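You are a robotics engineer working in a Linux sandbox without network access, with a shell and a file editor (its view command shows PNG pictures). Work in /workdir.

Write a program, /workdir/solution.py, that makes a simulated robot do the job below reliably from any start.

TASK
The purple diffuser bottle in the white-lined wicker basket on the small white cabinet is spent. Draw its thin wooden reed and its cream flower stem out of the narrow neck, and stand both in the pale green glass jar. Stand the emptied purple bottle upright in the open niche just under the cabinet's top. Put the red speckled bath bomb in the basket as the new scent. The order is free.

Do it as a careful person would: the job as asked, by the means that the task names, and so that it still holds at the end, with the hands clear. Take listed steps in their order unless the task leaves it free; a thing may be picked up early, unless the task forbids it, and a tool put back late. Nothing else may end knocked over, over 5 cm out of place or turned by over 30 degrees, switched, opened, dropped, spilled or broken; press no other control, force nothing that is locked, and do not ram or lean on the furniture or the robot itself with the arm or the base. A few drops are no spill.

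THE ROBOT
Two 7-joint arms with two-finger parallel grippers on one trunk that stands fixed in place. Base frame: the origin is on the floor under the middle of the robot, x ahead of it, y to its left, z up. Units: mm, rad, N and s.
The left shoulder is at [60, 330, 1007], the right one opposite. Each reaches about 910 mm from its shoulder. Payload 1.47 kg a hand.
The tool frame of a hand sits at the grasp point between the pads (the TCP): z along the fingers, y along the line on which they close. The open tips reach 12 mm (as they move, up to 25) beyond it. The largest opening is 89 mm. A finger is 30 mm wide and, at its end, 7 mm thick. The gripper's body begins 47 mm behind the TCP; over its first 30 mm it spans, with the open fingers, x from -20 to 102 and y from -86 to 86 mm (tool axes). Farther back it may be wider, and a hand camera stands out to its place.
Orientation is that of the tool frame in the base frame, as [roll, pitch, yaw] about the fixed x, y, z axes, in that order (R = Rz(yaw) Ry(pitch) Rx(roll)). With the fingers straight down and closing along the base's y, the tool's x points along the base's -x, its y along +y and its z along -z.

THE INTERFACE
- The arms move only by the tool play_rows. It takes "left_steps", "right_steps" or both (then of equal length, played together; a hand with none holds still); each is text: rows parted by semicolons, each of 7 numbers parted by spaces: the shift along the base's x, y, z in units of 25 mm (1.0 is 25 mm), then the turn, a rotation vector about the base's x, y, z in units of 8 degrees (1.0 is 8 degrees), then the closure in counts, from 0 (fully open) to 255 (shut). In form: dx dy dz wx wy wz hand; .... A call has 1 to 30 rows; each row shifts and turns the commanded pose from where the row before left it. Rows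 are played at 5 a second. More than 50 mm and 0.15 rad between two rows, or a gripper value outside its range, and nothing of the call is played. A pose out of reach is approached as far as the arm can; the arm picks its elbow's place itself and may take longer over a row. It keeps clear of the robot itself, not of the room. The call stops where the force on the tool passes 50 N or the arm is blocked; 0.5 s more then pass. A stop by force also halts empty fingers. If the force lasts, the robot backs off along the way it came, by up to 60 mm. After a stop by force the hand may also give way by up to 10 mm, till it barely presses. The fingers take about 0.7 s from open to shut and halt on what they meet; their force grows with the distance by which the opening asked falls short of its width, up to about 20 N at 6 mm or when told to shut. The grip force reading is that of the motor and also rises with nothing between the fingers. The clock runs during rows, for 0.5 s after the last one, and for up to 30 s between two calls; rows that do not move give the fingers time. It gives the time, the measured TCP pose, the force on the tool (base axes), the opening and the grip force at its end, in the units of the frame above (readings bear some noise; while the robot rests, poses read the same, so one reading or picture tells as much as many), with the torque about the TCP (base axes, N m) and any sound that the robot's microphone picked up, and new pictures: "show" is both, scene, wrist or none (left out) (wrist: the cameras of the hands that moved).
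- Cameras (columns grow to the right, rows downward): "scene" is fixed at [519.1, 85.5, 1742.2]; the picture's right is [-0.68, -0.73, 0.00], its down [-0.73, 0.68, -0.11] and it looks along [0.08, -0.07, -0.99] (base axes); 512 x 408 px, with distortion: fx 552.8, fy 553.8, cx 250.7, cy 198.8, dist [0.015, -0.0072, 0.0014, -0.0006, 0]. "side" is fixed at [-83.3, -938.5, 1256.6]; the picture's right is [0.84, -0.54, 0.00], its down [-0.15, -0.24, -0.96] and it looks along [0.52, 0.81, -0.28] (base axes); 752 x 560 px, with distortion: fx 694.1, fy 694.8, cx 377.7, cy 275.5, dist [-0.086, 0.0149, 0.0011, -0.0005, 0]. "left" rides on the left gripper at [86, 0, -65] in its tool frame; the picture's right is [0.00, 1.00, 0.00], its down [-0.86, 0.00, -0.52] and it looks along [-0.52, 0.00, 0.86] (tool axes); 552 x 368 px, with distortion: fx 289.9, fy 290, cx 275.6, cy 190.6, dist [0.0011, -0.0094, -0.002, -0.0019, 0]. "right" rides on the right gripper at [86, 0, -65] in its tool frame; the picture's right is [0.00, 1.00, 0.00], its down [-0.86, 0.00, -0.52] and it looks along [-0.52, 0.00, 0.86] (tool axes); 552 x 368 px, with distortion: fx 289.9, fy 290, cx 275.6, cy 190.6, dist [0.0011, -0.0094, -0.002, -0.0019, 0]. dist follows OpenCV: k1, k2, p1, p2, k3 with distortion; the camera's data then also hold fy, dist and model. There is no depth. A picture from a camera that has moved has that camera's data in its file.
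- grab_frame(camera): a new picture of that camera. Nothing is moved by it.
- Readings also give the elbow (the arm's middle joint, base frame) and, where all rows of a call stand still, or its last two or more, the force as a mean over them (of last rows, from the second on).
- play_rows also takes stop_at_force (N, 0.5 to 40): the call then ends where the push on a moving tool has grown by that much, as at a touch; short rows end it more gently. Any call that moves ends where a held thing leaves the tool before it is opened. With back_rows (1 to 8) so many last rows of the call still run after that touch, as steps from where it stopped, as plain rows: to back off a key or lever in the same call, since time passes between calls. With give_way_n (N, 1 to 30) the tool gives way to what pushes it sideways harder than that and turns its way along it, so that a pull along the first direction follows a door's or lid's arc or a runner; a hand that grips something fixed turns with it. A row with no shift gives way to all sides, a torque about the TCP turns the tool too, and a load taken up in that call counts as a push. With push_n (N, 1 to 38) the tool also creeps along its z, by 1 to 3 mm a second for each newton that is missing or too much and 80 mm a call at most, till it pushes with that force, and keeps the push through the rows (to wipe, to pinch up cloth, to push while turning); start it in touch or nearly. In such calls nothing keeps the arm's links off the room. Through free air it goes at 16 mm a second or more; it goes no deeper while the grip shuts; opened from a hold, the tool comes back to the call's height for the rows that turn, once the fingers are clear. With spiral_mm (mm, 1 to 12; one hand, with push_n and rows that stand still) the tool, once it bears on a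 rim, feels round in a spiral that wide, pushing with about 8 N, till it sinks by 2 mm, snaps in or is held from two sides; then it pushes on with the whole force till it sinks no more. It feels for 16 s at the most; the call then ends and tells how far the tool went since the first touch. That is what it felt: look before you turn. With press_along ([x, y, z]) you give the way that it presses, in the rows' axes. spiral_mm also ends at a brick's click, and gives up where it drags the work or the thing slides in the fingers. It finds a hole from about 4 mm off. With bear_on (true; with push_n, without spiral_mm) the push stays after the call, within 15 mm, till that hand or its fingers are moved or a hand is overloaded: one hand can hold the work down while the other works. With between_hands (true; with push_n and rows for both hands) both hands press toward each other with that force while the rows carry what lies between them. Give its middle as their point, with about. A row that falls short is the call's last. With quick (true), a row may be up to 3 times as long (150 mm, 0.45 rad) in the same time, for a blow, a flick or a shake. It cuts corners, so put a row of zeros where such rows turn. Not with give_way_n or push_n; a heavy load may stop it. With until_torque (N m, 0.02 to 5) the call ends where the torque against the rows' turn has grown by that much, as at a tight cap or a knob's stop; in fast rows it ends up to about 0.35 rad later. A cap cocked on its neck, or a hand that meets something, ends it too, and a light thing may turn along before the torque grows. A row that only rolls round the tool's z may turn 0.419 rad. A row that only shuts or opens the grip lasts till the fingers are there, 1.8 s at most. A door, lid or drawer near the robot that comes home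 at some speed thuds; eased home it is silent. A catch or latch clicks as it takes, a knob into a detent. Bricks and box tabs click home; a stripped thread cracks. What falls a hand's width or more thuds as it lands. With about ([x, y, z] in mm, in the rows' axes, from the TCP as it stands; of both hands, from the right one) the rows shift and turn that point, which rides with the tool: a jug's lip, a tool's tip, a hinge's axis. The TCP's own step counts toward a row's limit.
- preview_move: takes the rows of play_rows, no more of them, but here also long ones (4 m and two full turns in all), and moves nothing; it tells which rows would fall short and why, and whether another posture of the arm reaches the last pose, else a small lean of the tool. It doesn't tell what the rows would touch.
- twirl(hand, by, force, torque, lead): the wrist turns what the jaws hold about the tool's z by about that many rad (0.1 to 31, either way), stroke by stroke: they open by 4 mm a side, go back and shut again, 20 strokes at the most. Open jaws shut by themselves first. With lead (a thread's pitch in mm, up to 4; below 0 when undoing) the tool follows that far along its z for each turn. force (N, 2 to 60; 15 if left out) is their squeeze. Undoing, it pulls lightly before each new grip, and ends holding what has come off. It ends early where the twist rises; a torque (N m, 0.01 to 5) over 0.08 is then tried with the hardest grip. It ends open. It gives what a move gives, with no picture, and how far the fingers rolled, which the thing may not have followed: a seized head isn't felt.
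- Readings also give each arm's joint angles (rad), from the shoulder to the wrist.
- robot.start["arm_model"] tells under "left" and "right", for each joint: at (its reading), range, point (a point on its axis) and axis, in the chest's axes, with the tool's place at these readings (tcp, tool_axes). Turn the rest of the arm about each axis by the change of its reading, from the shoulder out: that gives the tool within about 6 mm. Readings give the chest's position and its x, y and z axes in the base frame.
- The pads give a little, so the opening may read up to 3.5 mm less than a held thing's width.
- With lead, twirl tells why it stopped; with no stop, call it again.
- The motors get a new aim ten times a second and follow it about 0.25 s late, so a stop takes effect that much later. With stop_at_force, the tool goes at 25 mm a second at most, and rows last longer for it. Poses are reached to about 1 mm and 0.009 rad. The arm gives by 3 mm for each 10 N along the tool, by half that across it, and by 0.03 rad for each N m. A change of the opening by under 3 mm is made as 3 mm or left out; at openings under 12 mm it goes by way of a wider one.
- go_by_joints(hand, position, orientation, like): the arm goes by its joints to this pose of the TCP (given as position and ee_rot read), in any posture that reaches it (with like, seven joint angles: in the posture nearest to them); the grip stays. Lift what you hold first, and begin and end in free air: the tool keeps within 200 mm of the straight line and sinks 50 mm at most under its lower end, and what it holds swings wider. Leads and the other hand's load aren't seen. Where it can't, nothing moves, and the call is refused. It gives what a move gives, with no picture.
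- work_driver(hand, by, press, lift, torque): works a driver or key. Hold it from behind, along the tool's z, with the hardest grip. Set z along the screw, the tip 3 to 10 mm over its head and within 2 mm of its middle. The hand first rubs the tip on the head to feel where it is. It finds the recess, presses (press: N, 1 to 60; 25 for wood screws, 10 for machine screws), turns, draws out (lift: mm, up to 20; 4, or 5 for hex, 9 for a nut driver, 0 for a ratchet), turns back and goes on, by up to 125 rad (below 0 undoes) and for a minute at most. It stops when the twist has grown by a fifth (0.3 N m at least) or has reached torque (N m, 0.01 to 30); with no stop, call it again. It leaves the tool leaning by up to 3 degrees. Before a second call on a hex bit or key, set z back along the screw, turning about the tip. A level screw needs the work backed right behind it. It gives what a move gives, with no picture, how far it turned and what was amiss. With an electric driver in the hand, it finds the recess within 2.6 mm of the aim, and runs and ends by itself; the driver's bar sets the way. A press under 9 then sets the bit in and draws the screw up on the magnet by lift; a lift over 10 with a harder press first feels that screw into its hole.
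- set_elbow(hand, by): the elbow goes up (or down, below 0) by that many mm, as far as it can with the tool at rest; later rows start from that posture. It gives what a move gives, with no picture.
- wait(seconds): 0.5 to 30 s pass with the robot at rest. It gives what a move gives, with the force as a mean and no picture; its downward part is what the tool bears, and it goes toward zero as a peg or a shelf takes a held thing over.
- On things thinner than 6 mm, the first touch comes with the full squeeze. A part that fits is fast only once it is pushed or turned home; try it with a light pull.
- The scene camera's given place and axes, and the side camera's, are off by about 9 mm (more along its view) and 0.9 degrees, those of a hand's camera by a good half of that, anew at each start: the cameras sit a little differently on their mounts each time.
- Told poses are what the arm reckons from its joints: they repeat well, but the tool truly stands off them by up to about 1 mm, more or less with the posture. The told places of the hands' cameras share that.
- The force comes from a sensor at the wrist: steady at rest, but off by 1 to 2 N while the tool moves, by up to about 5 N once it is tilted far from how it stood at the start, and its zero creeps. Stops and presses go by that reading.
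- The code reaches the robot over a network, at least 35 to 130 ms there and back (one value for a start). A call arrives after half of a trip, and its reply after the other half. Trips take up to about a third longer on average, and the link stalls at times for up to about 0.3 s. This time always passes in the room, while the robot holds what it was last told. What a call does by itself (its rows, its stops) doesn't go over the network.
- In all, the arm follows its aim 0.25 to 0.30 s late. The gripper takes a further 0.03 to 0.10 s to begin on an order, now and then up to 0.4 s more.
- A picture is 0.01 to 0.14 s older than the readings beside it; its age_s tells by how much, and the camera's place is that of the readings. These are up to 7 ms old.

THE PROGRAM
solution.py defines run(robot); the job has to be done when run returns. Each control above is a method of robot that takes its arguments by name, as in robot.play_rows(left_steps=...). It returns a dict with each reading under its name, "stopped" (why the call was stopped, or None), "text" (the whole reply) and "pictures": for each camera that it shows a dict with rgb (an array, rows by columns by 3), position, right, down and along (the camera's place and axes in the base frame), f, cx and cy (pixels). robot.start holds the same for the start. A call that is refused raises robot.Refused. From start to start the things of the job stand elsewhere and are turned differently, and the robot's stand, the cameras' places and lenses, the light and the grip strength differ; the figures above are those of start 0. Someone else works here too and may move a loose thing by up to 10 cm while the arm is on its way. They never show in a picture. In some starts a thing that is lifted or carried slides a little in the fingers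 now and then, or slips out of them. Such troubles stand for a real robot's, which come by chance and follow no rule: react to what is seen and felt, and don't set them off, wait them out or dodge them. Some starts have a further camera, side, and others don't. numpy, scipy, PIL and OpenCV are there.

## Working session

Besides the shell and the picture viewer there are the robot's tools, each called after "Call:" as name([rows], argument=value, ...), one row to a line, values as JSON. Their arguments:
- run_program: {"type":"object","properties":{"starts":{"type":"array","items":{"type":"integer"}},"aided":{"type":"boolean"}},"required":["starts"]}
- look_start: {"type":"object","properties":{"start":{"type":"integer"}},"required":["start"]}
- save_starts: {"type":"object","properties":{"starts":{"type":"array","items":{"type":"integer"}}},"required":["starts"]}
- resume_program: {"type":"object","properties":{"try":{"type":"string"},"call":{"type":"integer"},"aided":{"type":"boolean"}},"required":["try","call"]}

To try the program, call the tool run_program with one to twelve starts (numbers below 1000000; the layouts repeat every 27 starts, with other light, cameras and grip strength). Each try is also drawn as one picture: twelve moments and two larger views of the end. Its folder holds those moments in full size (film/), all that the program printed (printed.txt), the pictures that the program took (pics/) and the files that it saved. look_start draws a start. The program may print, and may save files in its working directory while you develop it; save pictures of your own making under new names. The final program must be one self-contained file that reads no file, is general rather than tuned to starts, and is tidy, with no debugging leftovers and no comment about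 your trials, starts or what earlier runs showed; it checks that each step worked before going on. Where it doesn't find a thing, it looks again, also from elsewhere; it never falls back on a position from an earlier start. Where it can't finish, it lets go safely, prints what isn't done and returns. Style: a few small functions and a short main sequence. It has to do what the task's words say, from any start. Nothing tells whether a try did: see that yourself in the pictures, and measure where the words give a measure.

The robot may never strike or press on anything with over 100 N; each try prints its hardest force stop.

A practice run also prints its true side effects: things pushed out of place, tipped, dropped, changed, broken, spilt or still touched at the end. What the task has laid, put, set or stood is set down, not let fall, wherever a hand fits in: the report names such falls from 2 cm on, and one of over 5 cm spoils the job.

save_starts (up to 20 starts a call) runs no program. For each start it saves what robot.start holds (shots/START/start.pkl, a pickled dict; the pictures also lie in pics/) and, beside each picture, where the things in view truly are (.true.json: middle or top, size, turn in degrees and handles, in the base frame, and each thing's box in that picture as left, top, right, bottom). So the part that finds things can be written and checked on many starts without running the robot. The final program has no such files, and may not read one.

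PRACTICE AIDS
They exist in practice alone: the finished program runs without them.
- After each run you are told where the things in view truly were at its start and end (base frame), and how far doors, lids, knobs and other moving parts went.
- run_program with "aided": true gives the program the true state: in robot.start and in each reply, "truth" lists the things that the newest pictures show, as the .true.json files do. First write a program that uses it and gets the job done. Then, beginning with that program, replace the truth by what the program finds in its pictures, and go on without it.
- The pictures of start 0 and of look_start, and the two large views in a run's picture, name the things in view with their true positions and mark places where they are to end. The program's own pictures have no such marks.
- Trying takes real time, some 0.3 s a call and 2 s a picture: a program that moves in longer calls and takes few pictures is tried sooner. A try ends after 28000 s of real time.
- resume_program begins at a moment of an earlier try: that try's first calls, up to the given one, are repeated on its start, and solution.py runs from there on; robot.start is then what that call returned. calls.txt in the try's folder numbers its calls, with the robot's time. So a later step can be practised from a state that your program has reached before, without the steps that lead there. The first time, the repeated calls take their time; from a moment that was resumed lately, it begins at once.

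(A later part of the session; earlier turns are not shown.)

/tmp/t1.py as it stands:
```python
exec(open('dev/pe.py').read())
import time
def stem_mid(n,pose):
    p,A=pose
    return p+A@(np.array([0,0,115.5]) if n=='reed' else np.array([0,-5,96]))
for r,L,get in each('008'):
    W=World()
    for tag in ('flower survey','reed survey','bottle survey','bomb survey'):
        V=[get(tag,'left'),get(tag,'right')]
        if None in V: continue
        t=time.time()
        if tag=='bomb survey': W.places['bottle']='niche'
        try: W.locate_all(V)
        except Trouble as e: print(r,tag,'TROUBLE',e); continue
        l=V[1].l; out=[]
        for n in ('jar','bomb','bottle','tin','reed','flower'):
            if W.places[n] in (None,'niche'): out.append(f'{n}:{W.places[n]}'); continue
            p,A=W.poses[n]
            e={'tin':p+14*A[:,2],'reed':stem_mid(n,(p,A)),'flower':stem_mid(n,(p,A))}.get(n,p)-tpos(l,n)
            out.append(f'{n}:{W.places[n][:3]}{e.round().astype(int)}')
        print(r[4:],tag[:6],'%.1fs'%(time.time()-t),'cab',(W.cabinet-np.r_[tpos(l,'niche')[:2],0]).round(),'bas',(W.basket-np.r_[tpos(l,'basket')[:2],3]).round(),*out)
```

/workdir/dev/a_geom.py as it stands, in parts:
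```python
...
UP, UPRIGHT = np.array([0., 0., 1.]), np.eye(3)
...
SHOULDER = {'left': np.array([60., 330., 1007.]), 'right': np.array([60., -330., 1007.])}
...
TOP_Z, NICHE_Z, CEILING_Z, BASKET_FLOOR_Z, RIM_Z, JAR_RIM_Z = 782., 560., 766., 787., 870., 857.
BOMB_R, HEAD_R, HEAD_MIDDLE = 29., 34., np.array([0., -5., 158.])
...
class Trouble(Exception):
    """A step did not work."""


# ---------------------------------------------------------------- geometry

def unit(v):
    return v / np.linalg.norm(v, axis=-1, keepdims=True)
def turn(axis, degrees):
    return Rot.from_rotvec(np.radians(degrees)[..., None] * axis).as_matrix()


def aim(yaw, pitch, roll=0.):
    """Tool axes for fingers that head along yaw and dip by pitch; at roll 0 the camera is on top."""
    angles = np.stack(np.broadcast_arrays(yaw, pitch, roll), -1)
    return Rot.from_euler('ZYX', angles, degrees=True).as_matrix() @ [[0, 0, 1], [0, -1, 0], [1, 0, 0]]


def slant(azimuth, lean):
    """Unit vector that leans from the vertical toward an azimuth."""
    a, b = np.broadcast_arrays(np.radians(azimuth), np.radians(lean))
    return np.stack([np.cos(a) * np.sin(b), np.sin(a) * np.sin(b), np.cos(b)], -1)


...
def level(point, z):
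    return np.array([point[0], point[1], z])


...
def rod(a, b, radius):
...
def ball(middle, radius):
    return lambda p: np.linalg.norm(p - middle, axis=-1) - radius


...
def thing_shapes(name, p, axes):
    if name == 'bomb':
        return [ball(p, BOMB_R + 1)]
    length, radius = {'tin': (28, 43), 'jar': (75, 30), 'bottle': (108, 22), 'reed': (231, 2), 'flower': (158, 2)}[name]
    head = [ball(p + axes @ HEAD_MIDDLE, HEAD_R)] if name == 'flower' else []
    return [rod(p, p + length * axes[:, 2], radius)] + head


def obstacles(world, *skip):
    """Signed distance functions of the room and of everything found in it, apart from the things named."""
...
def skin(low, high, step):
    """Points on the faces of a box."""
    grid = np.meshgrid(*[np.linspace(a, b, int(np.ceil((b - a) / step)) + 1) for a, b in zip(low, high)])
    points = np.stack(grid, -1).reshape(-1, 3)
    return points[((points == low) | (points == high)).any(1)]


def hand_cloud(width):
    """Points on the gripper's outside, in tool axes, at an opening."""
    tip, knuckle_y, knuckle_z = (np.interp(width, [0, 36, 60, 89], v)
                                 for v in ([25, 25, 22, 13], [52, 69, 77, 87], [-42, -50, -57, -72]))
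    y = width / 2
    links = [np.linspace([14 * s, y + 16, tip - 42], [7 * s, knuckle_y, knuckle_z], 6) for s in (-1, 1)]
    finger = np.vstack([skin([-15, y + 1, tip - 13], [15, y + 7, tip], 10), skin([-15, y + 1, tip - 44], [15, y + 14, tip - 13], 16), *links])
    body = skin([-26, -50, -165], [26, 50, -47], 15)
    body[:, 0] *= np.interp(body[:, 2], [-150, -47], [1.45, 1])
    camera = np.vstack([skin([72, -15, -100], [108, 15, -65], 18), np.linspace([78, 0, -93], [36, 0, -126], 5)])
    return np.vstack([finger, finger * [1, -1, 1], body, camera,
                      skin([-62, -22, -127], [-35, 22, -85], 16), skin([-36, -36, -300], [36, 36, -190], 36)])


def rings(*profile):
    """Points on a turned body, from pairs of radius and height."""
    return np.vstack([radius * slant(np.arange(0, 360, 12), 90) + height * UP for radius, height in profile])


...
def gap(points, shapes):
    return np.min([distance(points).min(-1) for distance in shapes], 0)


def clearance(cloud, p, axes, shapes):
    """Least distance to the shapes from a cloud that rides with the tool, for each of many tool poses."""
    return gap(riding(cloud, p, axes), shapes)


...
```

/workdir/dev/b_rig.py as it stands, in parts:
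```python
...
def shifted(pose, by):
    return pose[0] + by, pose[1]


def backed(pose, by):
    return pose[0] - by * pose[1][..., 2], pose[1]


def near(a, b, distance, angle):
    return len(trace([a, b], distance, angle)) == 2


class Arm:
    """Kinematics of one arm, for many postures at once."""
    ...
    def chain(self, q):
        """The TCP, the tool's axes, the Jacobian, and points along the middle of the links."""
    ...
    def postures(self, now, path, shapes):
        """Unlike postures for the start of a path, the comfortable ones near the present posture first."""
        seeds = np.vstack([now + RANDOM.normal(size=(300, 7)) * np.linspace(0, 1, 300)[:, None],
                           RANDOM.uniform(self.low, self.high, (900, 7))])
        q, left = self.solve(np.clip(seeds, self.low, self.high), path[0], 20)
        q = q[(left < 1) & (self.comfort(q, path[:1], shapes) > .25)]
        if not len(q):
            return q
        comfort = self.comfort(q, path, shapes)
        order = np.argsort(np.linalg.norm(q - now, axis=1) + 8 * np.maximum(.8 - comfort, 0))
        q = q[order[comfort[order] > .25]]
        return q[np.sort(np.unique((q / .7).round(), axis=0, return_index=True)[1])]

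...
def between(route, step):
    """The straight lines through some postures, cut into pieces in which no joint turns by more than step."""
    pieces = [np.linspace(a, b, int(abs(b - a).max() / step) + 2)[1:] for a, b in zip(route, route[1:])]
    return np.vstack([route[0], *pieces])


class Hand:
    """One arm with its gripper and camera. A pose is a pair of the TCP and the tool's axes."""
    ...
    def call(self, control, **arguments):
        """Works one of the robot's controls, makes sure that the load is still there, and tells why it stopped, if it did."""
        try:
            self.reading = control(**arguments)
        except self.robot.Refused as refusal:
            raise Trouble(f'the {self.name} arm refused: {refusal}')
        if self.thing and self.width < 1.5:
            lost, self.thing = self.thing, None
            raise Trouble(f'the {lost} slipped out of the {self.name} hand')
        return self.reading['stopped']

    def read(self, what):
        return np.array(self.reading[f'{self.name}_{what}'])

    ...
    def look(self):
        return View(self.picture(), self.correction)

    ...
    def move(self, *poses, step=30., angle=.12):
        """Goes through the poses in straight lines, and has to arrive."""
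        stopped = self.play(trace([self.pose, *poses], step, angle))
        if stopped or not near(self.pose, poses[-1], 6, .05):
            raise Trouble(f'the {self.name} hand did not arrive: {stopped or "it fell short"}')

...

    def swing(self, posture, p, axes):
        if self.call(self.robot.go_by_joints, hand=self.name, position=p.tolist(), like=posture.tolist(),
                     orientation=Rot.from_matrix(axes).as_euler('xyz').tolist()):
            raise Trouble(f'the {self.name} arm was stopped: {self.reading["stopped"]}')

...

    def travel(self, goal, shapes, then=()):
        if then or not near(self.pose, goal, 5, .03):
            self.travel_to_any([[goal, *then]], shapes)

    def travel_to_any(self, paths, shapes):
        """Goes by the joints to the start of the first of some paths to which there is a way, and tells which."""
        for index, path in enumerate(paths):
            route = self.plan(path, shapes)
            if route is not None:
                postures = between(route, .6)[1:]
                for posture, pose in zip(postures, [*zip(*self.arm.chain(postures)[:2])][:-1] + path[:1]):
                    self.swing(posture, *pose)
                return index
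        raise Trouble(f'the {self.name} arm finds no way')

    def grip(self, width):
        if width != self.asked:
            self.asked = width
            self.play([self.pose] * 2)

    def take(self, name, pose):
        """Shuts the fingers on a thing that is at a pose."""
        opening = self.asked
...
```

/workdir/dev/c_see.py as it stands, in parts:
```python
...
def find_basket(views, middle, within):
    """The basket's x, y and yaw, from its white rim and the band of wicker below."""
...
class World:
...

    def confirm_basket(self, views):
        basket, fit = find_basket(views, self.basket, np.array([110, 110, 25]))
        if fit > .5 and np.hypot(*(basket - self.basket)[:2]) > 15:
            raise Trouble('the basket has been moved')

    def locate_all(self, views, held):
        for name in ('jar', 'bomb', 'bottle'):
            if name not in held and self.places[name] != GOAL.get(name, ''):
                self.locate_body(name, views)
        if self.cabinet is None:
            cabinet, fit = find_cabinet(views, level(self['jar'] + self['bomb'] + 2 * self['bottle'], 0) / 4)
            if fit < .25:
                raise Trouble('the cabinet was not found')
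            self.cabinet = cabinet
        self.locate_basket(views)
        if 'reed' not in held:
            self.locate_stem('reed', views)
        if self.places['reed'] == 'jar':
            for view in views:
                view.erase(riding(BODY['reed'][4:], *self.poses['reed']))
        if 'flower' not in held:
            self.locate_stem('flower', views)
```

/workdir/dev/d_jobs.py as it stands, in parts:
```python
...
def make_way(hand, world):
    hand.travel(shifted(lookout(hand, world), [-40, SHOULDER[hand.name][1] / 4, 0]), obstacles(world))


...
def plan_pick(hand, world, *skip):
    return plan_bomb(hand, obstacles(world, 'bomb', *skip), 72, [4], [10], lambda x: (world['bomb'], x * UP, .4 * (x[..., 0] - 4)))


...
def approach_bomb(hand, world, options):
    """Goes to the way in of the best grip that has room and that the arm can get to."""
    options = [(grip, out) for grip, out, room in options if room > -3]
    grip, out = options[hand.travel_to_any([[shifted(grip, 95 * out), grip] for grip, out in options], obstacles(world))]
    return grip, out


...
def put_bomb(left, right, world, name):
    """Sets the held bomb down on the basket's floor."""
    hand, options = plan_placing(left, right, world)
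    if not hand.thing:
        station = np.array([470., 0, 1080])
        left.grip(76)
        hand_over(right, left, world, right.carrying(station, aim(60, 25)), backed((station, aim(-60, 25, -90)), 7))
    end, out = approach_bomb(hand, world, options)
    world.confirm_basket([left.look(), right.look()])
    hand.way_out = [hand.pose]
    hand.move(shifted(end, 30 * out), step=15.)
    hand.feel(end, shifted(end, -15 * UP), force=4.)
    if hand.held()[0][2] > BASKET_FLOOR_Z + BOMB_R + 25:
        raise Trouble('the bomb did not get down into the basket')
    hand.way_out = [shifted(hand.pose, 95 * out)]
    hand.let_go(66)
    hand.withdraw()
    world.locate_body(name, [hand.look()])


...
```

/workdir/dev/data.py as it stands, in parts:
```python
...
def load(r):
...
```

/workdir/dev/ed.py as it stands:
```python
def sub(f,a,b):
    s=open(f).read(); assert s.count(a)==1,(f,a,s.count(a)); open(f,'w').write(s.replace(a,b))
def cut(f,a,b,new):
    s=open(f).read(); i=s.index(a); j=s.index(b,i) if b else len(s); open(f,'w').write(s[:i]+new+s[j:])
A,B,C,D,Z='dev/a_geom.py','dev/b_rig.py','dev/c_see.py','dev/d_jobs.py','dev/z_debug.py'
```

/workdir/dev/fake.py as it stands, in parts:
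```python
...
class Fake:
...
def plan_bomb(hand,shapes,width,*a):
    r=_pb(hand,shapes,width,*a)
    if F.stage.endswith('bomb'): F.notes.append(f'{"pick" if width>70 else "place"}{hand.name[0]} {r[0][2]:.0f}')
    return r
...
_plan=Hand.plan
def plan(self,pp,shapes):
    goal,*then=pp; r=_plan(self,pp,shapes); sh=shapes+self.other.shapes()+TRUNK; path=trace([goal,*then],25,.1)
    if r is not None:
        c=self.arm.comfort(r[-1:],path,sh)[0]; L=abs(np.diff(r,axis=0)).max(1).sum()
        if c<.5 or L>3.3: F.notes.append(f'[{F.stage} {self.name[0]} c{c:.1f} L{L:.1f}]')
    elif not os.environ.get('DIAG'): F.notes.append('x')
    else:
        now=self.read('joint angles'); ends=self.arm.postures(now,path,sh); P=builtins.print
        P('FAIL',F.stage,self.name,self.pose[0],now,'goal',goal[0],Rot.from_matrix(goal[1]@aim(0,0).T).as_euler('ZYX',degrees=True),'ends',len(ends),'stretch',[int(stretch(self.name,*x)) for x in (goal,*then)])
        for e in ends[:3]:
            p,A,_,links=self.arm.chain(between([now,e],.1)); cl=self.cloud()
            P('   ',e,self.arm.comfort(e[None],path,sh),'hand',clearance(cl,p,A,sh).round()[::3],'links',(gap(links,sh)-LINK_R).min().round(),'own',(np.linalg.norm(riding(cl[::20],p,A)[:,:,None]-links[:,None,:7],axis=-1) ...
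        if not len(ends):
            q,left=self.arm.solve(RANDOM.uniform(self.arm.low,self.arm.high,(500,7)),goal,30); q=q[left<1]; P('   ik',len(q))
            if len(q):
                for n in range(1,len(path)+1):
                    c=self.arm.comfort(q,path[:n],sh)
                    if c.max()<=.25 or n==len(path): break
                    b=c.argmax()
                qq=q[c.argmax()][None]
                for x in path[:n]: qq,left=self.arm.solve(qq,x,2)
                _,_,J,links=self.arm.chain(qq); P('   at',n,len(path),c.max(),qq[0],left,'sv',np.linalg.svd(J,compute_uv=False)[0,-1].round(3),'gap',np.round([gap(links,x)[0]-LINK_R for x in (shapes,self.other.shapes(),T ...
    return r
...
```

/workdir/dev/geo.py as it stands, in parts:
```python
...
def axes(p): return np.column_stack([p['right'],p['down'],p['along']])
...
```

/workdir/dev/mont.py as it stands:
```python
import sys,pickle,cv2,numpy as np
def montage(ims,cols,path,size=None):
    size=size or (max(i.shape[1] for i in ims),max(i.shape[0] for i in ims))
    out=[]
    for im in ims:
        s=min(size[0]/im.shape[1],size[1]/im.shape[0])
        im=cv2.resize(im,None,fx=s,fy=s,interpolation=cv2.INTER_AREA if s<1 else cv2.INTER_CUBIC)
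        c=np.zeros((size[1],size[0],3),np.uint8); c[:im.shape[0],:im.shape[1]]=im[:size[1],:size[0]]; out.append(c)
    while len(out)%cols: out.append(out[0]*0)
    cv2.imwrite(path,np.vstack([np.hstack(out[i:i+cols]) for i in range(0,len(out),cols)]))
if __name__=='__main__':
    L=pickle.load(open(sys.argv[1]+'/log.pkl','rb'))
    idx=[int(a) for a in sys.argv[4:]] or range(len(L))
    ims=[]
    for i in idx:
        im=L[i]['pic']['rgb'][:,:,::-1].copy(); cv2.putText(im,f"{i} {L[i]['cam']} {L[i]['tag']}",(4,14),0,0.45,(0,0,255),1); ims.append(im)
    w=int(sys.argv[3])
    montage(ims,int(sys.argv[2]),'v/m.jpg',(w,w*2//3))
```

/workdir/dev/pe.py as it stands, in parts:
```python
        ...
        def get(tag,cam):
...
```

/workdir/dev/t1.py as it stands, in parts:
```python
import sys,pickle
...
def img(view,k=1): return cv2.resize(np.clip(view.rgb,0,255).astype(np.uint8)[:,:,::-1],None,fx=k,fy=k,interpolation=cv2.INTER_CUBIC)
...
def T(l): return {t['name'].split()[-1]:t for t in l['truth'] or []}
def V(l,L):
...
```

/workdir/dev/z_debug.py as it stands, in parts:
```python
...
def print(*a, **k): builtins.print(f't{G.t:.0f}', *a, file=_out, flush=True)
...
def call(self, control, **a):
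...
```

```bash
cd /workdir; ls -ld --time-style=full-iso runs/010_*/trace.txt runs/009_*/trace.txt | cut -c30-; cat > dev/t3.py <<'EOF'
exec(open('dev/t1.py').read())
D=pickle.load(open('runs/010_start76/moves.pkl','rb')); M=D['moves']
np.set_printoptions(precision=2)
for i,m in enumerate(M):
    if 255<m['t']<289: print(i,round(m['t'],1),m['hand'][0],m['stage'],m['q'],m['pose'][0].round(),Rot.from_matrix(m['pose'][1]@aim(0,0).T).as_euler('ZYX',degrees=True).round(),m['f'])
EOF
python3 dev/t3.py; awk '/^t2[3-8]/' runs/010_start76/trace.txt | grep -v '!! s' | cut -c1-200 | head -40; ls runs/010_start76/film
```

```text
6 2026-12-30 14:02:21.193765435 +0000 runs/009_start27/trace.txt
9 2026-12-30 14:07:17.761777944 +0000 runs/009_start50/trace.txt
3 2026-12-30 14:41:05.805863484 +0000 runs/010_start111/trace.txt
3 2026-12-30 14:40:59.393863213 +0000 runs/010_start146/trace.txt
0 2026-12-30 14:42:33.885867199 +0000 runs/010_start39/trace.txt
3 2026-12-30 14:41:57.517865665 +0000 runs/010_start61/trace.txt
9 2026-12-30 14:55:41.713900428 +0000 runs/010_start76/trace.txt
8 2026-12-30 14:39:58.397860641 +0000 runs/010_start77/trace.txt
114 255.5 r fetch_bomb [ 1.33 -0.56 -0.44  2.37  1.86 -0.63 -1.83] [ 470. -149. 1119.] [22. 30.  0.] [ 1.2  0.8 -0.7]
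115 273.2 r fetch_bomb [ 1.39 -0.85 -0.21  2.35  2.1  -1.01 -2.04] [ 365. -192. 1184.] [22. 30.  0.] [ 1.2  0.7 -0.6]
116 275.5 r fetch_bomb [ 1.3  -0.62 -0.31  2.32  1.62 -0.77 -1.48] [ 470. -165. 1231.] [16. 15.  9.] [ 1.7  0.7 -0.4]
117 277.1 r fetch_bomb [ 1.27 -0.4  -0.44  2.3   1.08 -0.6  -0.87] [ 536. -110. 1251.] [21.  7. 14.] [ 2.1  1.5 -0.7]
118 278.5 r fetch_bomb [ 1.41 -0.21 -0.69  2.25  0.64 -0.44 -0.41] [ 575.  -43. 1212.] [28. 11. 16.] [ 1.9  1.2 -0.3]
119 280.0 r fetch_bomb [ 1.35  0.01 -0.8   2.24  0.09 -0.24  0.22] [ 600.  -12. 1109.] [30. 25. 16.] [ 1.3  0.9 -0.4]
120 281.7 r fetch_bomb [ 1.32  0.23 -0.94  2.22 -0.44 -0.05  0.8 ] [616. -58. 984.] [15. 41.  8.] [ 1.3  0.5 -0.5]
121 283.2 r fetch_bomb [ 0.76  0.61 -0.41  1.86 -0.3  -0.13  0.71] [710. -31. 898.] [15. 42.  7.] [ 1.   0.6 -0.1]
122 285.8 r fetch_bomb [ 0.65  0.88 -0.31  1.61 -0.26 -0.16  0.71] [751.  -7. 831.] [17. 41. 10.] [-10.5   3.8  17.3]
123 287.8 r back_off [ 0.78  0.66 -0.45  1.87 -0.27 -0.17  0.69] [714. -42. 881.] [14. 41.  6.] [ 1.1  0.4 -0.2]
t249    #27 body jar [ 1 -1  0] 0.51
t249    #27 body bomb [-1 -1  1] 0.82
t249    basket [ 1. -2.  2.] 0.96
t249    tin [5 1 0] 0.30 yaw -13
t249    #27 stem reed jar [-1  0  1] 0.84 az -44
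t249    #27 stem flower jar [0 5 1] 0.43 az 167
t249 -- fetch_bomb
t256    plan right 72 [ 2.  1. -2. -6.]
t256    long way right fetch_bomb 3.8
t283  m fetch_bomb: reed [642.  -1. 883.]->[650.   4. 882.] yaw 18.0 tilt 36
t283    #28 body bomb [ 0 -1  1] 0.85
t286  m fetch_bomb: reed [650.   4. 882.]->[709.   8. 856.] yaw 45.0 tilt 70
t286 !! fetch_bomb: jar [614.  26. 820.]->[623.  36. 820.] yaw -34.0 tilt None
t286  m fetch_bomb: flower [595.  45. 868.]->[701.  43. 840.] yaw 88.0 tilt 75
t286 !! fetch_bomb: bomb [758. -14. 810.]->[758.  -9. 810.] yaw -97.0 tilt 0
t286 !! fetch_bomb: jar [623.  36. 820.]->[647.  37. 827.] yaw -34.0 tilt 45
t286 !! force fetch_bomb right [-10.   4.  17.]
t286 !! TROUBLE fetch_bomb the right hand did not arrive: it fell short
t286 the right hand did not arrive: it fell short
t286 -- back_off
t288  m back_off: reed [709.   8. 856.]->[709. -30. 794.] yaw 40.0 tilt 96
t288 !! back_off: jar [647.  37. 827.]->[626.  48. 820.] yaw -117.0 tilt None
t288  m back_off: flower [701.  43. 840.]->[713.  30. 804.] yaw 87.0 tilt 85
t288 !! back_off: bomb [758.  -9. 810.]->[759. -15. 810.] yaw -91.0 tilt 0
t288 !! back_off: jar [626.  48. 820.]->[656.  33. 811.] yaw -117.0 tilt 91
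t288 !! TROUBLE back_off the right hand did not arrive: it fell short
t288 -- survey
00_0s.png
01_36s.png
02_62s.png
03_85s.png
04_128s.png
05_159s.png
06_187s.png
07_241s.png
08_304s.png
09_380s.png
10_473s.png
11_583s.png
```

View /workdir/runs/010_start76/film.png

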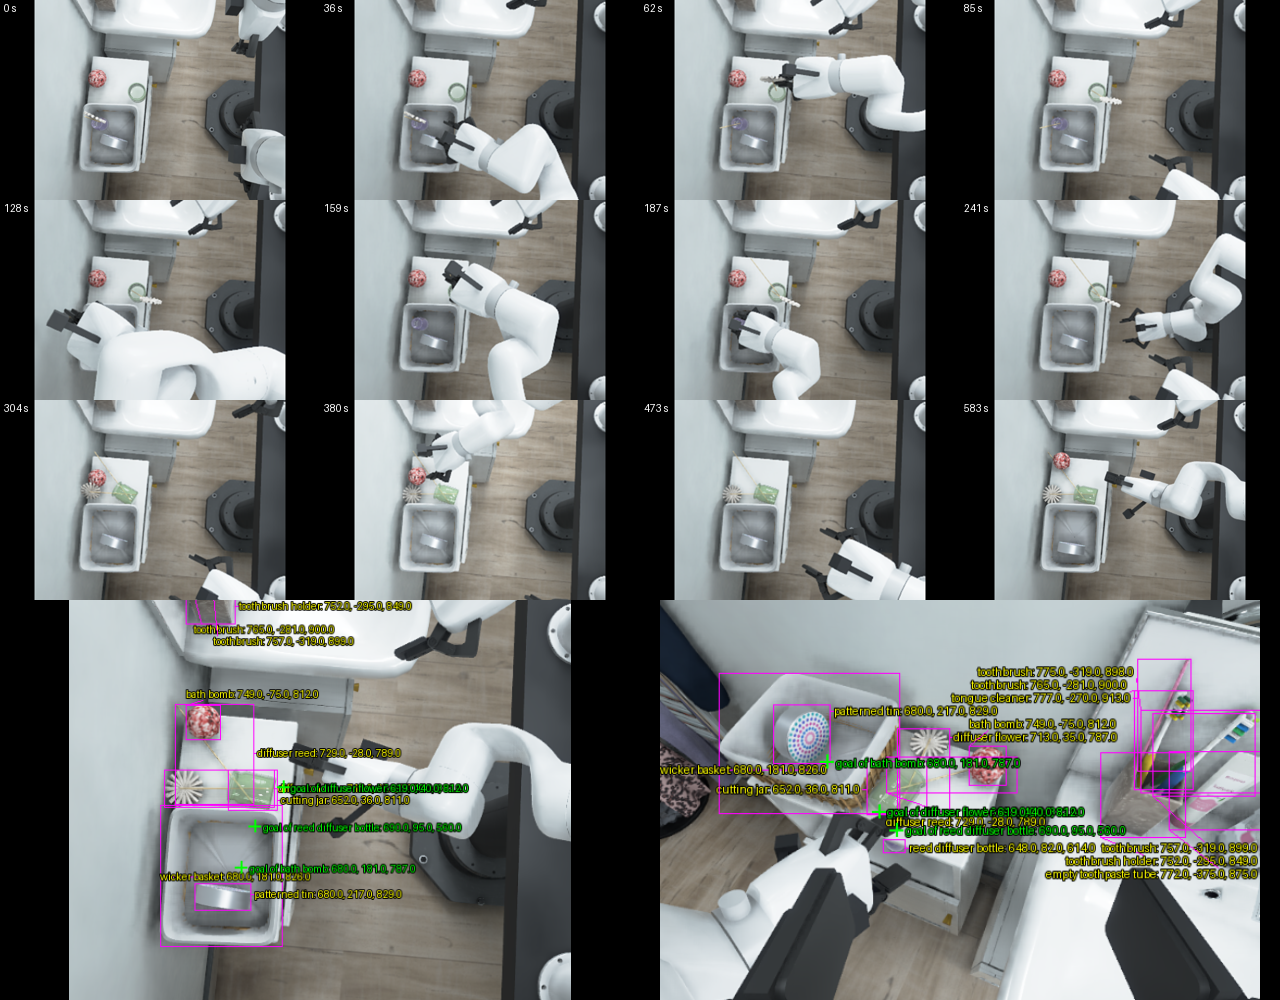

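```bash
cd /workdir; cat > dev/t5.py <<'EOF'
src=open('dev/fake.py').read().split("F=None")[0]
exec(src)
# was the reed inside the hand model in start 76?
p=np.array([751,-7,831.]); A=aim(17,41,10); jar=np.array([614,26,782.]); d=slant(-44,34); foot=np.array([642,-1,883.])-115.5*d
q=(np.linspace(foot,foot+231*d,12)-p)@A; print(q.round()[6:], clearance(hand_cloud(72),p,A,[rod(foot,foot+231*d,2)]))
def thing_shapes(name, p, axes):
    if name == 'bomb': return [ball(p, BOMB_R + 1)]
    length, radius = {'tin': (28, 43), 'jar': (75, 30), 'bottle': (108, 22), 'reed': (231, 10), 'flower': (158, 10)}[name]
    m=p+axes@HEAD_MIDDLE
    head = [rod(m-10*axes[:,1],m+10*axes[:,1],HEAD_R+2)] if name == 'flower' else []
    return [rod(p, p + length * axes[:, 2], radius)] + head
for k in map(int,sys.argv[1:]):
    F=Fake(k,k); w=F.w; left,right=Hand(F,'left'),Hand(F,'right'); o=''
    shapes=obstacles(w,'bomb')
    for hand in (right,left):
        def placing(x):
            middle = level(w.basket, BASKET_FLOOR_Z + BOMB_R) + x @ turn(UP, w.basket[2]).T
            tight = np.maximum(BOMB_R + 3 - gap((middle + 15 * UP)[..., None, :], shapes), 0)
            return middle, 7 * UP, .3 * x[..., 2] + tight
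        r=plan_bomb(hand, shapes, 64, [-45, -60, 0], [45, 60, 12], placing)
        (p,A),out,room=r[0]
        o+=f" | {hand.name[0]} {np.array([x[2] for x in r]).round()} at {(p+7*A[:,2]-level(w.basket,816)).round()} {Rot.from_matrix(A@aim(0,0).T).as_euler('ZYX',degrees=True).round()}"
    r=plan_pick(right,w); (p,A),out,room=r[0]
    print(k,w.cabinet[:2],o,'pick',np.array([x[2] for x in r]).round(),Rot.from_matrix(A@aim(0,0).T).as_euler('ZYX',degrees=True).round(),flush=True)
EOF
export OMP_NUM_THREADS=1; (python3 dev/t5.py 0 7 11 12 20 > v/f1.txt 2>&1 &) ; python3 dev/t5.py 22 23 3 15 2 > v/f2.txt 2>&1; sleep 5; cat v/f1.txt; tail -5 v/f2.txt
```

```text
[[ -25.  -29. -115.]
 [  -6.  -21. -122.]
 [  12.  -14. -129.]
 [  30.   -7. -136.]
 [  49.    0. -144.]
 [  67.    7. -151.]] 1.4375383813740172
0 [690.  45.]  | r [-3. -4. -4. -4.] at [-42. -46.   0.] [ 15.  86. -25.] | l [ 1. -1. -3. -3.] at [18. 57.  5.] [ -27.   79. -118.] pick [11. 10.  7.  7.] [32. 49. -0.]
7 [690.  45.]  | r [-3. -3. -4. -5.] at [-28. -60.   0.] [72. 81. 19.] | l [-0. -4. -4. -4.] at [24. 58.  4.] [ 12.  76. -70.] pick [ 2. -4. -4. -4.] [  40.   71. -104.]
11 [690.  -5.]  | r [-0. -1. -4. -4.] at [24. 61.  6.] [ 28.  71. -52.] | l [-2. -2. -3. -4.] at [11. 61.  8.] [-67.  68.  21.] pick [ 6.  5. -3. -4.] [  36.   76. -118.]
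12 [740.  45.]  | r [-3. -4. -5. -5.] at [-14. -40.   0.] [ 15.  72. -21.] | l [ 1.  1. -4. -4.] at [20. 61.  0.] [ 12.  76. 106.] pick [ 6.  5.  3. -0.] [24. 51. -5.]
22 [690.  95.]  | r [-3. -4. -4. -5.] at [-21. -61.   0.] [ 15.  66. 103.] | l [ 0. -0. -3. -4.] at [24. 61.  6.] [ -14.   77. -108.] pick [10.  8. -0. -6.] [11. 45. -0.]
23 [790.  45.]  | r [-4. -5. -5. -6.] at [-22. -32.   0.] [ 56.  49. -31.] | l [-1. -2. -4. -4.] at [27. 60.  8.] [ 11.  72. -73.] pick [ 5.  5. -1. -1.] [ 28.  63. -16.]
3 [790.  45.]  | r [-4. -4. -4. -5.] at [-17. -53.   0.] [  7.  59. -28.] | l [-4. -4. -4. -4.] at [17. 61.  4.] [-29.  61.  62.] pick [12. 12.  4.  4.] [43. 64.  0.]
15 [590.  95.]  | r [-3. -4. -4. -4.] at [24. 53.  7.] [ 43.  82. -24.] | l [ 1. -2. -4. -4.] at [24. 59.  0.] [  4.  76. 100.] pick [8. 7. 6. 5.] [  22.   78. -120.]
2 [790.  45.]  | r [-3. -4. -4. -5.] at [-19. -45.   1.] [ 19.  60. -24.] | l [-3. -3. -4. -4.] at [23. 56.  2.] [ -7.  69. -93.] pick [11. 11.  6.  6.] [-7. 70.  9.]
```

```bash
cd /workdir; cat > dev/t3.py <<'EOF'
exec(open('dev/t1.py').read())
import glob,re
np.set_printoptions(precision=2)
rows=[]
for r in sorted(glob.glob('runs/009_*')+glob.glob('runs/010_*')):
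    D=pickle.load(open(r+'/moves.pkl','rb')); M=D['moves']; arms={h:Arm(D['start'],h) for h in SHOULDER}
    q={h:np.array(D['start'][h+'_joint angles']) for h in SHOULDER}; t0=0
    for m in M:
        h=m['hand']
        if 'like' in m['args']:
            like=np.array(m['args']['like']); d=abs(m['q']-like).max(); J=arms[h].chain(like[None])[2][0]
            rows.append((d,r[9:],h[0],round(m['t']),round(m['t']-t0,1),q[h],like,m['q'],m['pose'][0],np.linalg.svd(J,compute_uv=False)[-1]))
        q[h]=m['q']; t0=m['t']
print(len(rows), np.percentile([x[0] for x in rows],[50,75,90,95,99]))
for x in sorted(rows,key=lambda x:-x[0])[:14]: print(f'{x[0]:.2f}',*x[1:5],x[5],x[6],x[7],x[8].round(),f'{x[9]:.2f}')
print('largest q4 likes kept', sorted([round(x[6][3],2) for x in rows if x[0]<.5])[-12:])
EOF
python3 dev/t3.py; grep -h refused runs/010_*/trace.txt | grep '!! ref' | cut -c1-200
```

```text
713 [0.03 0.06 0.1  0.13 0.45]
2.35 start61 l 191 5.6 [-1.8   1.24  2.31  2.62 -1.51  0.79  0.89] [-2.02  1.57  2.35  2.75 -1.32  0.91  0.56] [-0.49 -0.59  0.01  2.48 -1.99 -0.81  1.62] [ 433.  286. 1120.] 0.39
2.28 start146 l 220 5.8 [-1.68  1.13  2.33  2.59 -1.57  0.82  1.06] [-1.91  1.48  2.4   2.75 -1.4   0.92  0.75] [-0.46 -0.67  0.13  2.49 -1.98 -0.74  1.76] [ 430.  239. 1120.] 0.38
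2.23 start39 l 229 7.1 [-1.61  1.3   2.2   2.51 -1.64  0.9   0.89] [-1.86  1.56  2.26  2.64 -1.47  0.96  0.6 ] [-0.45 -0.45  0.03  2.39 -1.94 -0.74  1.59] [ 474.  288. 1120.] 0.41
2.19 start76 l 254 5.2 [-2.21  1.07  2.37  2.69 -1.17  0.42  0.58] [-2.24  1.54  2.32  2.75 -1.13  0.79  0.31] [-1.45 -0.65  0.56  2.48 -1.71 -1.34  1.33] [ 430.  333. 1120.] 0.38
0.77 start76 l 129 1.1 [-2.64 -0.9   1.64  0.57 -1.52 -1.28  2.64] [-2.93 -0.88  1.68  0.08 -1.53 -1.41  2.94] [-2.44 -0.8   1.6   0.85 -1.7  -1.33  2.54] [ 665.  158. 1196.] 0.10
0.51 start146 r 210 1.9 [ 0.84 -0.89 -0.29  2.58 -0.37  0.37  0.16] [ 0.89 -1.29 -0.44  2.67 -0.83  0.73  0.46] [ 0.54 -1.17 -0.26  2.72 -0.31  0.54  0.09] [ 400. -243. 1190.] 0.42
0.45 start76 l 206 1.8 [-1.53  1.58  2.34  2.53 -1.39  1.14  0.56] [-1.97  1.81  2.35  2.72 -1.35  1.13  0.42] [-2.34  1.44  2.33  2.76 -1.    0.67  0.22] [ 430.  333. 1120.] 0.42
0.45 start76 l 155 1.4 [-0.85  0.7   1.82  1.72 -1.62  0.7   0.97] [-0.66  1.1   2.14  1.67 -1.63  1.29  0.72] [-0.91  0.7   1.92  1.68 -1.18  0.87  0.66] [ 609.   28. 1256.] 0.40
0.44 start39 r 150 1.3 [-0.37 -0.93  0.56  2.51  1.42  0.7  -1.07] [-0.91 -1.66  0.82  2.78  2.04  1.55 -1.21] [-0.56 -1.29  0.78  2.74  1.88  1.11 -1.36] [ 413.  -87. 1107.] 0.35
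0.41 start39 r 149 2.7 [-0.57 -0.79  0.74  2.51  1.5   0.55 -1.19] [-0.77 -1.18  0.68  2.51  1.62  1.1  -1.1 ] [-0.37 -0.93  0.56  2.51  1.42  0.7  -1.07] [ 460. -140. 1182.] 0.45
0.37 start77 l 162 2.0 [ 1.82 -1.11 -0.83  2.36 -1.25  0.85  0.67] [ 1.3  -1.41 -0.97  2.55 -1.49  0.82  0.6 ] [ 1.06 -1.09 -0.95  2.57 -1.24  0.45  0.5 ] [ 510.  289. 1120.] 0.37
0.35 start61 r 277 1.3 [ 2.02  1.19 -2.17  2.17  1.57  1.1  -1.11] [ 1.57  1.38 -2.1   1.72  1.7   1.47 -1.09] [ 1.72  1.04 -1.86  1.72  1.37  1.13 -1.08] [ 618.  -15. 1120.] 0.43
0.27 start61 r 288 1.5 [ 1.66  1.45 -2.18  2.12  1.66  1.54 -1.03] [ 1.76  1.77 -2.41  2.65  1.9   1.7  -1.  ] [ 1.98  1.56 -2.36  2.63  1.78  1.42 -1.07] [ 474. -197. 1120.] 0.40
0.24 start61 l 85 2.1 [ 0.44 -0.76 -0.16  2.77 -0.02  0.07 -0.1 ] [ 0.23 -0.24  0.03  2.5  -0.29 -0.2   0.19] [ 0.27 -0.24  0.04  2.51 -0.04 -0.19 -0.02] [ 579.  158. 1092.] 0.09
largest q4 likes kept [np.float64(2.74), np.float64(2.74), np.float64(2.75), np.float64(2.75), np.float64(2.75), np.float64(2.75), np.float64(2.77), np.float64(2.77), np.float64(2.77), np.float64(2.78), np.float64(2.78), np.float64(2.79)]
t160 !! refused right [ -47.  -83.  122.  216.   58.   27. -230.] [ 420.  115. 1181.] -> [ -68.  -97.  142.  206.    0.   30. -233.] [ 434.  153. 1126.]
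t169 !! refused right [  80.  -42.    9.  232.  222.   -8. -215.] [ 426.   -1. 1129.] -> [  76.    1.   14.  226.  184.  -46. -169.] [490. -56. 981.]
t169 !! refused right [ -94. -123.  200.  252.  109.   -0.   -6.] [ 481. -107.  837.] -> [-148. -137.  241.  209.   92.  -49.    8.] [544. -18. 704.]
t265 !! refused right [ 192.  118. -233.  206.  100.  153.  -87.] [ 470. -189. 1144.] -> [ 215.  150. -291.  242.  122.  160.  -85.] [ 334. -197. 1260.]
t131 !! refused left [-238.  -55.  160.   54. -140.  -95.  240.] [ 595.   46. 1493.] -> [-209.  -20.  180.   72. -145.  -45.  204.] [ 499.  130. 1700.]
t522 !! refused left [ -92.  -30.   51.  192. -161.  -63.  164.] [ 597.  297. 1296.] -> [ -81.   -7.   69.  185. -124.   -4.  139.] [ 698.  314. 1270.]
t562 !! refused left [-146.  113.  213.  235.  -90.  112.   69.] [ 454.  159. 1039.] -> [-183.  151.  263.  262. -119.  111.   68.] [ 399.  250. 1190.]
```

```bash
cd /workdir; for s in 77 39 111 146 61; do echo "== $s"; awk '/-- put_bomb/{f=1} /-- survey/{f=0} f&&/basket \[/' runs/010_start$s/trace.txt | cut -c1-100; done; cat > dev/t6.py <<'EOF'
exec(open('dev/t1.py').read())
import glob
ims=[]
for s in (77,39,111,146,61):
    L=pickle.load(open(f'runs/010_start{s}/log.pkl','rb'))
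    idx=[i for i,l in enumerate(L) if l['tag']=='put_bomb' and 'put_bomb' in l['caller'] and 'hand_over' not in l['caller']][:2]
    b=[T(l)['basket'] for l in L if 'basket' in T(l)][0]; b=np.r_[b.get('centre',b.get('top'))[:2],3]
    for i in idx:
        v=V(L[i],L); x,f=find_basket([v],b,np.array([110,110,25])); x0,f0=find_basket([v],b,np.array([6,6,3]))
        print(s,i,L[i]['cam'],L[i]['hands'][L[i]['cam']][1],(x-b).round(),round(f,2),(x0-b).round(),round(f0,2)); ims.append(img(v))
montage(ims,4,'v/m.jpg',(360,240))
EOF
OMP_NUM_THREADS=1 python3 dev/t6.py
```

```text
== 77
t262    basket [-2. -4.  4.] 0.85
== 39
t294    basket [-10.  -4.   3.] 0.54
== 111
t259    basket [-2. -5.  3.] 0.62
== 146
t272    basket [ 1. -1.  3.] 0.84
== 61
t256    basket [-1. 31.  1.] 0.62
t281    basket [  2. -39.   3.] 0.54
77 27 left bomb [-2. -5.  2.] 0.46 [-2. -5.  2.] 0.47
77 28 right None [-5. -3. -1.] 1.33 [-5. -3. -1.] 1.33
39 29 left bomb [  2. -20.  -2.] 0.36 [ 1. -4. -1.] 0.4
39 30 right None [-9.  2.  0.] 1.29 [-6.  1.  2.] 1.22
111 29 left bomb [  2. -73.   1.] 0.32 [-2. -6.  0.] 0.44
111 30 right None [ 0.  5. -0.] 1.14 [ 0.  4. -1.] 1.14
146 31 left None [4. 2. 1.] 1.09 [4. 2. 1.] 1.09
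146 32 right bomb [-0. -2. -0.] 0.84 [ 0. -2. -0.] 0.85
61 30 left None [-0. 30. -1.] 1.01 [-0.  2.  1.] 0.96
61 31 right bomb [  2. -42.   1.] 0.42 [-0.  1.  1.] 0.3
```

View /workdir/v/m.jpg

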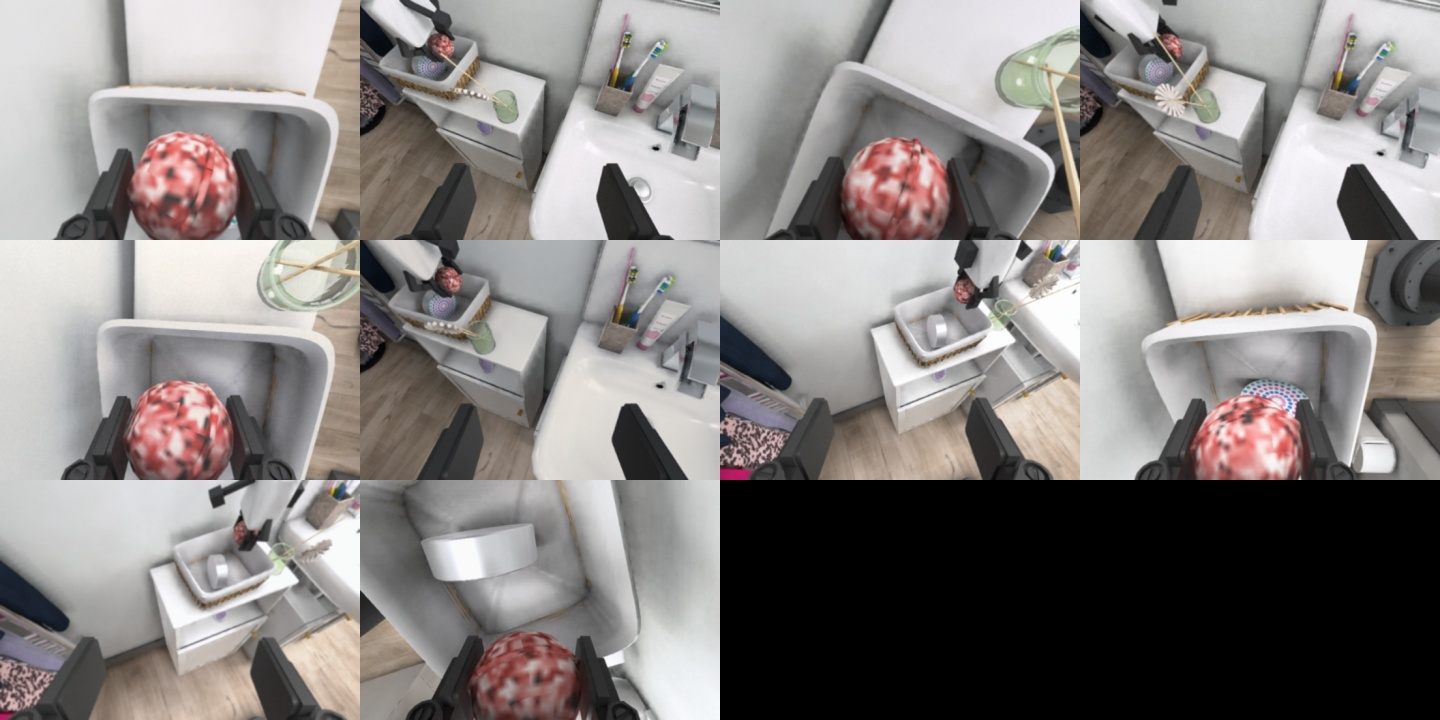

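```bash
cd /workdir; cat > dev/e1.py <<'EOF'
exec(open('dev/ed.py').read())
# collision model
sub(A,"""def thing_shapes(name, p, axes):
    if name == 'bomb':""",'''def thing_shapes(name, p, axes):
    """The stems are made thick, so that they cannot pass between the points that stand for a hand."""
    if name == 'bomb':''')
sub(A,"'reed': (231, 2), 'flower': (158, 2)}","'reed': (238, 12), 'flower': (158, 12)}")
sub(A,"skin([-36, -36, -300], [36, 36, -190], 36)])","rings(*[(45, z) for z in range(-300, -170, 20)])[::2]])")
# postures and routes
sub(B,"""        order = np.argsort(np.linalg.norm(q - now, axis=1) + 8 * np.maximum(.8 - comfort, 0))
""","""        sprawl = np.maximum(abs(q[:, 1]) - 1.1, 0)
        order = np.argsort(np.linalg.norm(q - now, axis=1) + 8 * np.maximum(.8 - comfort, 0) + 5 * sprawl)
""")
cut(B,"    def swing(self, posture, p, axes):","    def plan(self",'''    def swing(self, posture, pose):
        """Goes a short way by the joints, or along the same curve by rows if the robot will not."""
        try:
            stopped = self.call(self.robot.go_by_joints, hand=self.name, position=pose[0].tolist(), like=posture.tolist(),
                                orientation=Rot.from_matrix(pose[1]).as_euler('xyz').tolist())
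        except Refusal:
            return self.move(*zip(*self.arm.chain(np.linspace(self.read('joint angles'), posture, 5)[1:-1])[:2]), pose)
        if stopped:
            raise Trouble(f'the {self.name} arm was stopped: {stopped}')

''')
sub(B,"raise Trouble(f'the {self.name} arm refused: {refusal}')","raise Refusal(f'the {self.name} arm refused: {refusal}')")
sub(A,'''    """A step did not work."""
''','''    """A step did not work."""


class Refusal(Trouble):
    """The robot refused a call, and nothing moved."""
''')
cut(B,"    def travel(self, goal","    def grip(self",'''    def travel(self, goal, shapes, then=()):
        if then or not near(self.pose, goal, 5, .03):
            self.travel_to_any([([goal, *then], 0)], shapes)

    def travel_to_any(self, options, shapes):
        """Goes to the start of one of some paths, and tells which. They come with their merits, the highest first; a
        long swing counts against a path."""
        best, chosen = -np.inf, None
        for index, (path, merit) in enumerate(options):
            route = self.plan(path, shapes) if merit > best else None
            if route is not None:
                merit -= (2 if self.thing else .3) * max(abs(route[-1] - route[0]).max() - 2, 0)
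                if merit > best:
                    best, chosen = merit, (index, path[0], between(route, .6)[1:])
        if chosen is None:
            raise Trouble(f'the {self.name} arm finds no way')
        index, goal, postures = chosen
        for posture, pose in zip(postures, [*zip(*self.arm.chain(postures)[:2])][:-1] + [goal]):
            self.swing(posture, pose)
        return index

''')
cut(C,"    def confirm_basket(self","    def locate_all",'''    def confirm_basket(self, views):
        here, anywhere = (find_basket(views, self.basket, np.array(within))[1] for within in ([10, 10, 4], [110, 110, 25]))
        if here < .75 * anywhere:
            raise Trouble('the basket has been moved')

''')
sub(D,"[-40, SHOULDER[hand.name][1] / 4, 0]","[-10, SHOULDER[hand.name][1] / 4, 0]")
sub(D,"""    world.confirm_basket([left.look(), right.look()])
""","""    view = hand.other.look()
    world.confirm_basket([view])
""")
sub(D,"""    options = [(grip, out) for grip, out, room in options if room > -3]
    grip, out = options[hand.travel_to_any([[shifted(grip, 95 * out), grip] for grip, out in options], obstacles(world))]
    return grip, out
""","""    paths = [([shifted(grip, 95 * out), grip], room) for grip, out, room in options if room > -3]
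    return options[hand.travel_to_any(paths, obstacles(world))][:2]
""")
EOF
python3 dev/e1.py; cat > dev/t7.py <<'EOF'
exec(open('dev/fake.py').read().split("F=None")[0])
F=Fake(0,0); w=F.w; cabinet=turn(UP,0.); sh=obstacles(w,'basket','room',*w.poses)
spot, axes = level(w.cabinet, NICHE_Z) + cabinet @ [-45, -10, 0], cabinet @ aim(15, 22)
end = backed((spot + 37 * UP, axes), 3)
print(len(hand_cloud(44)))
for dx in (0,-10,-20,-35,-50,-80,-115): print(dx,[round(float(clearance(hand_cloud(64),*shifted(end,[dx,0,dz]),sh))) for dz in (-10,0,15,20,25,30,35,40,50)])
EOF
python3 dev/t7.py
```

```text
522
0 [6, 16, 15, 10, 5, 0, -5, -6, -7]
-10 [6, 16, 15, 10, 5, 0, -1, -3, -7]
-20 [6, 16, 15, 10, 9, 7, 2, -3, -7]
-35 [6, 16, 22, 17, 12, 9, 8, 3, -7]
-50 [6, 16, 24, 23, 18, 13, 8, 8, 8]
-80 [6, 16, 31, 36, 38, 38, 38, 38, 38]
-115 [20, 25, 34, 36, 41, 46, 48, 48, 48]
```

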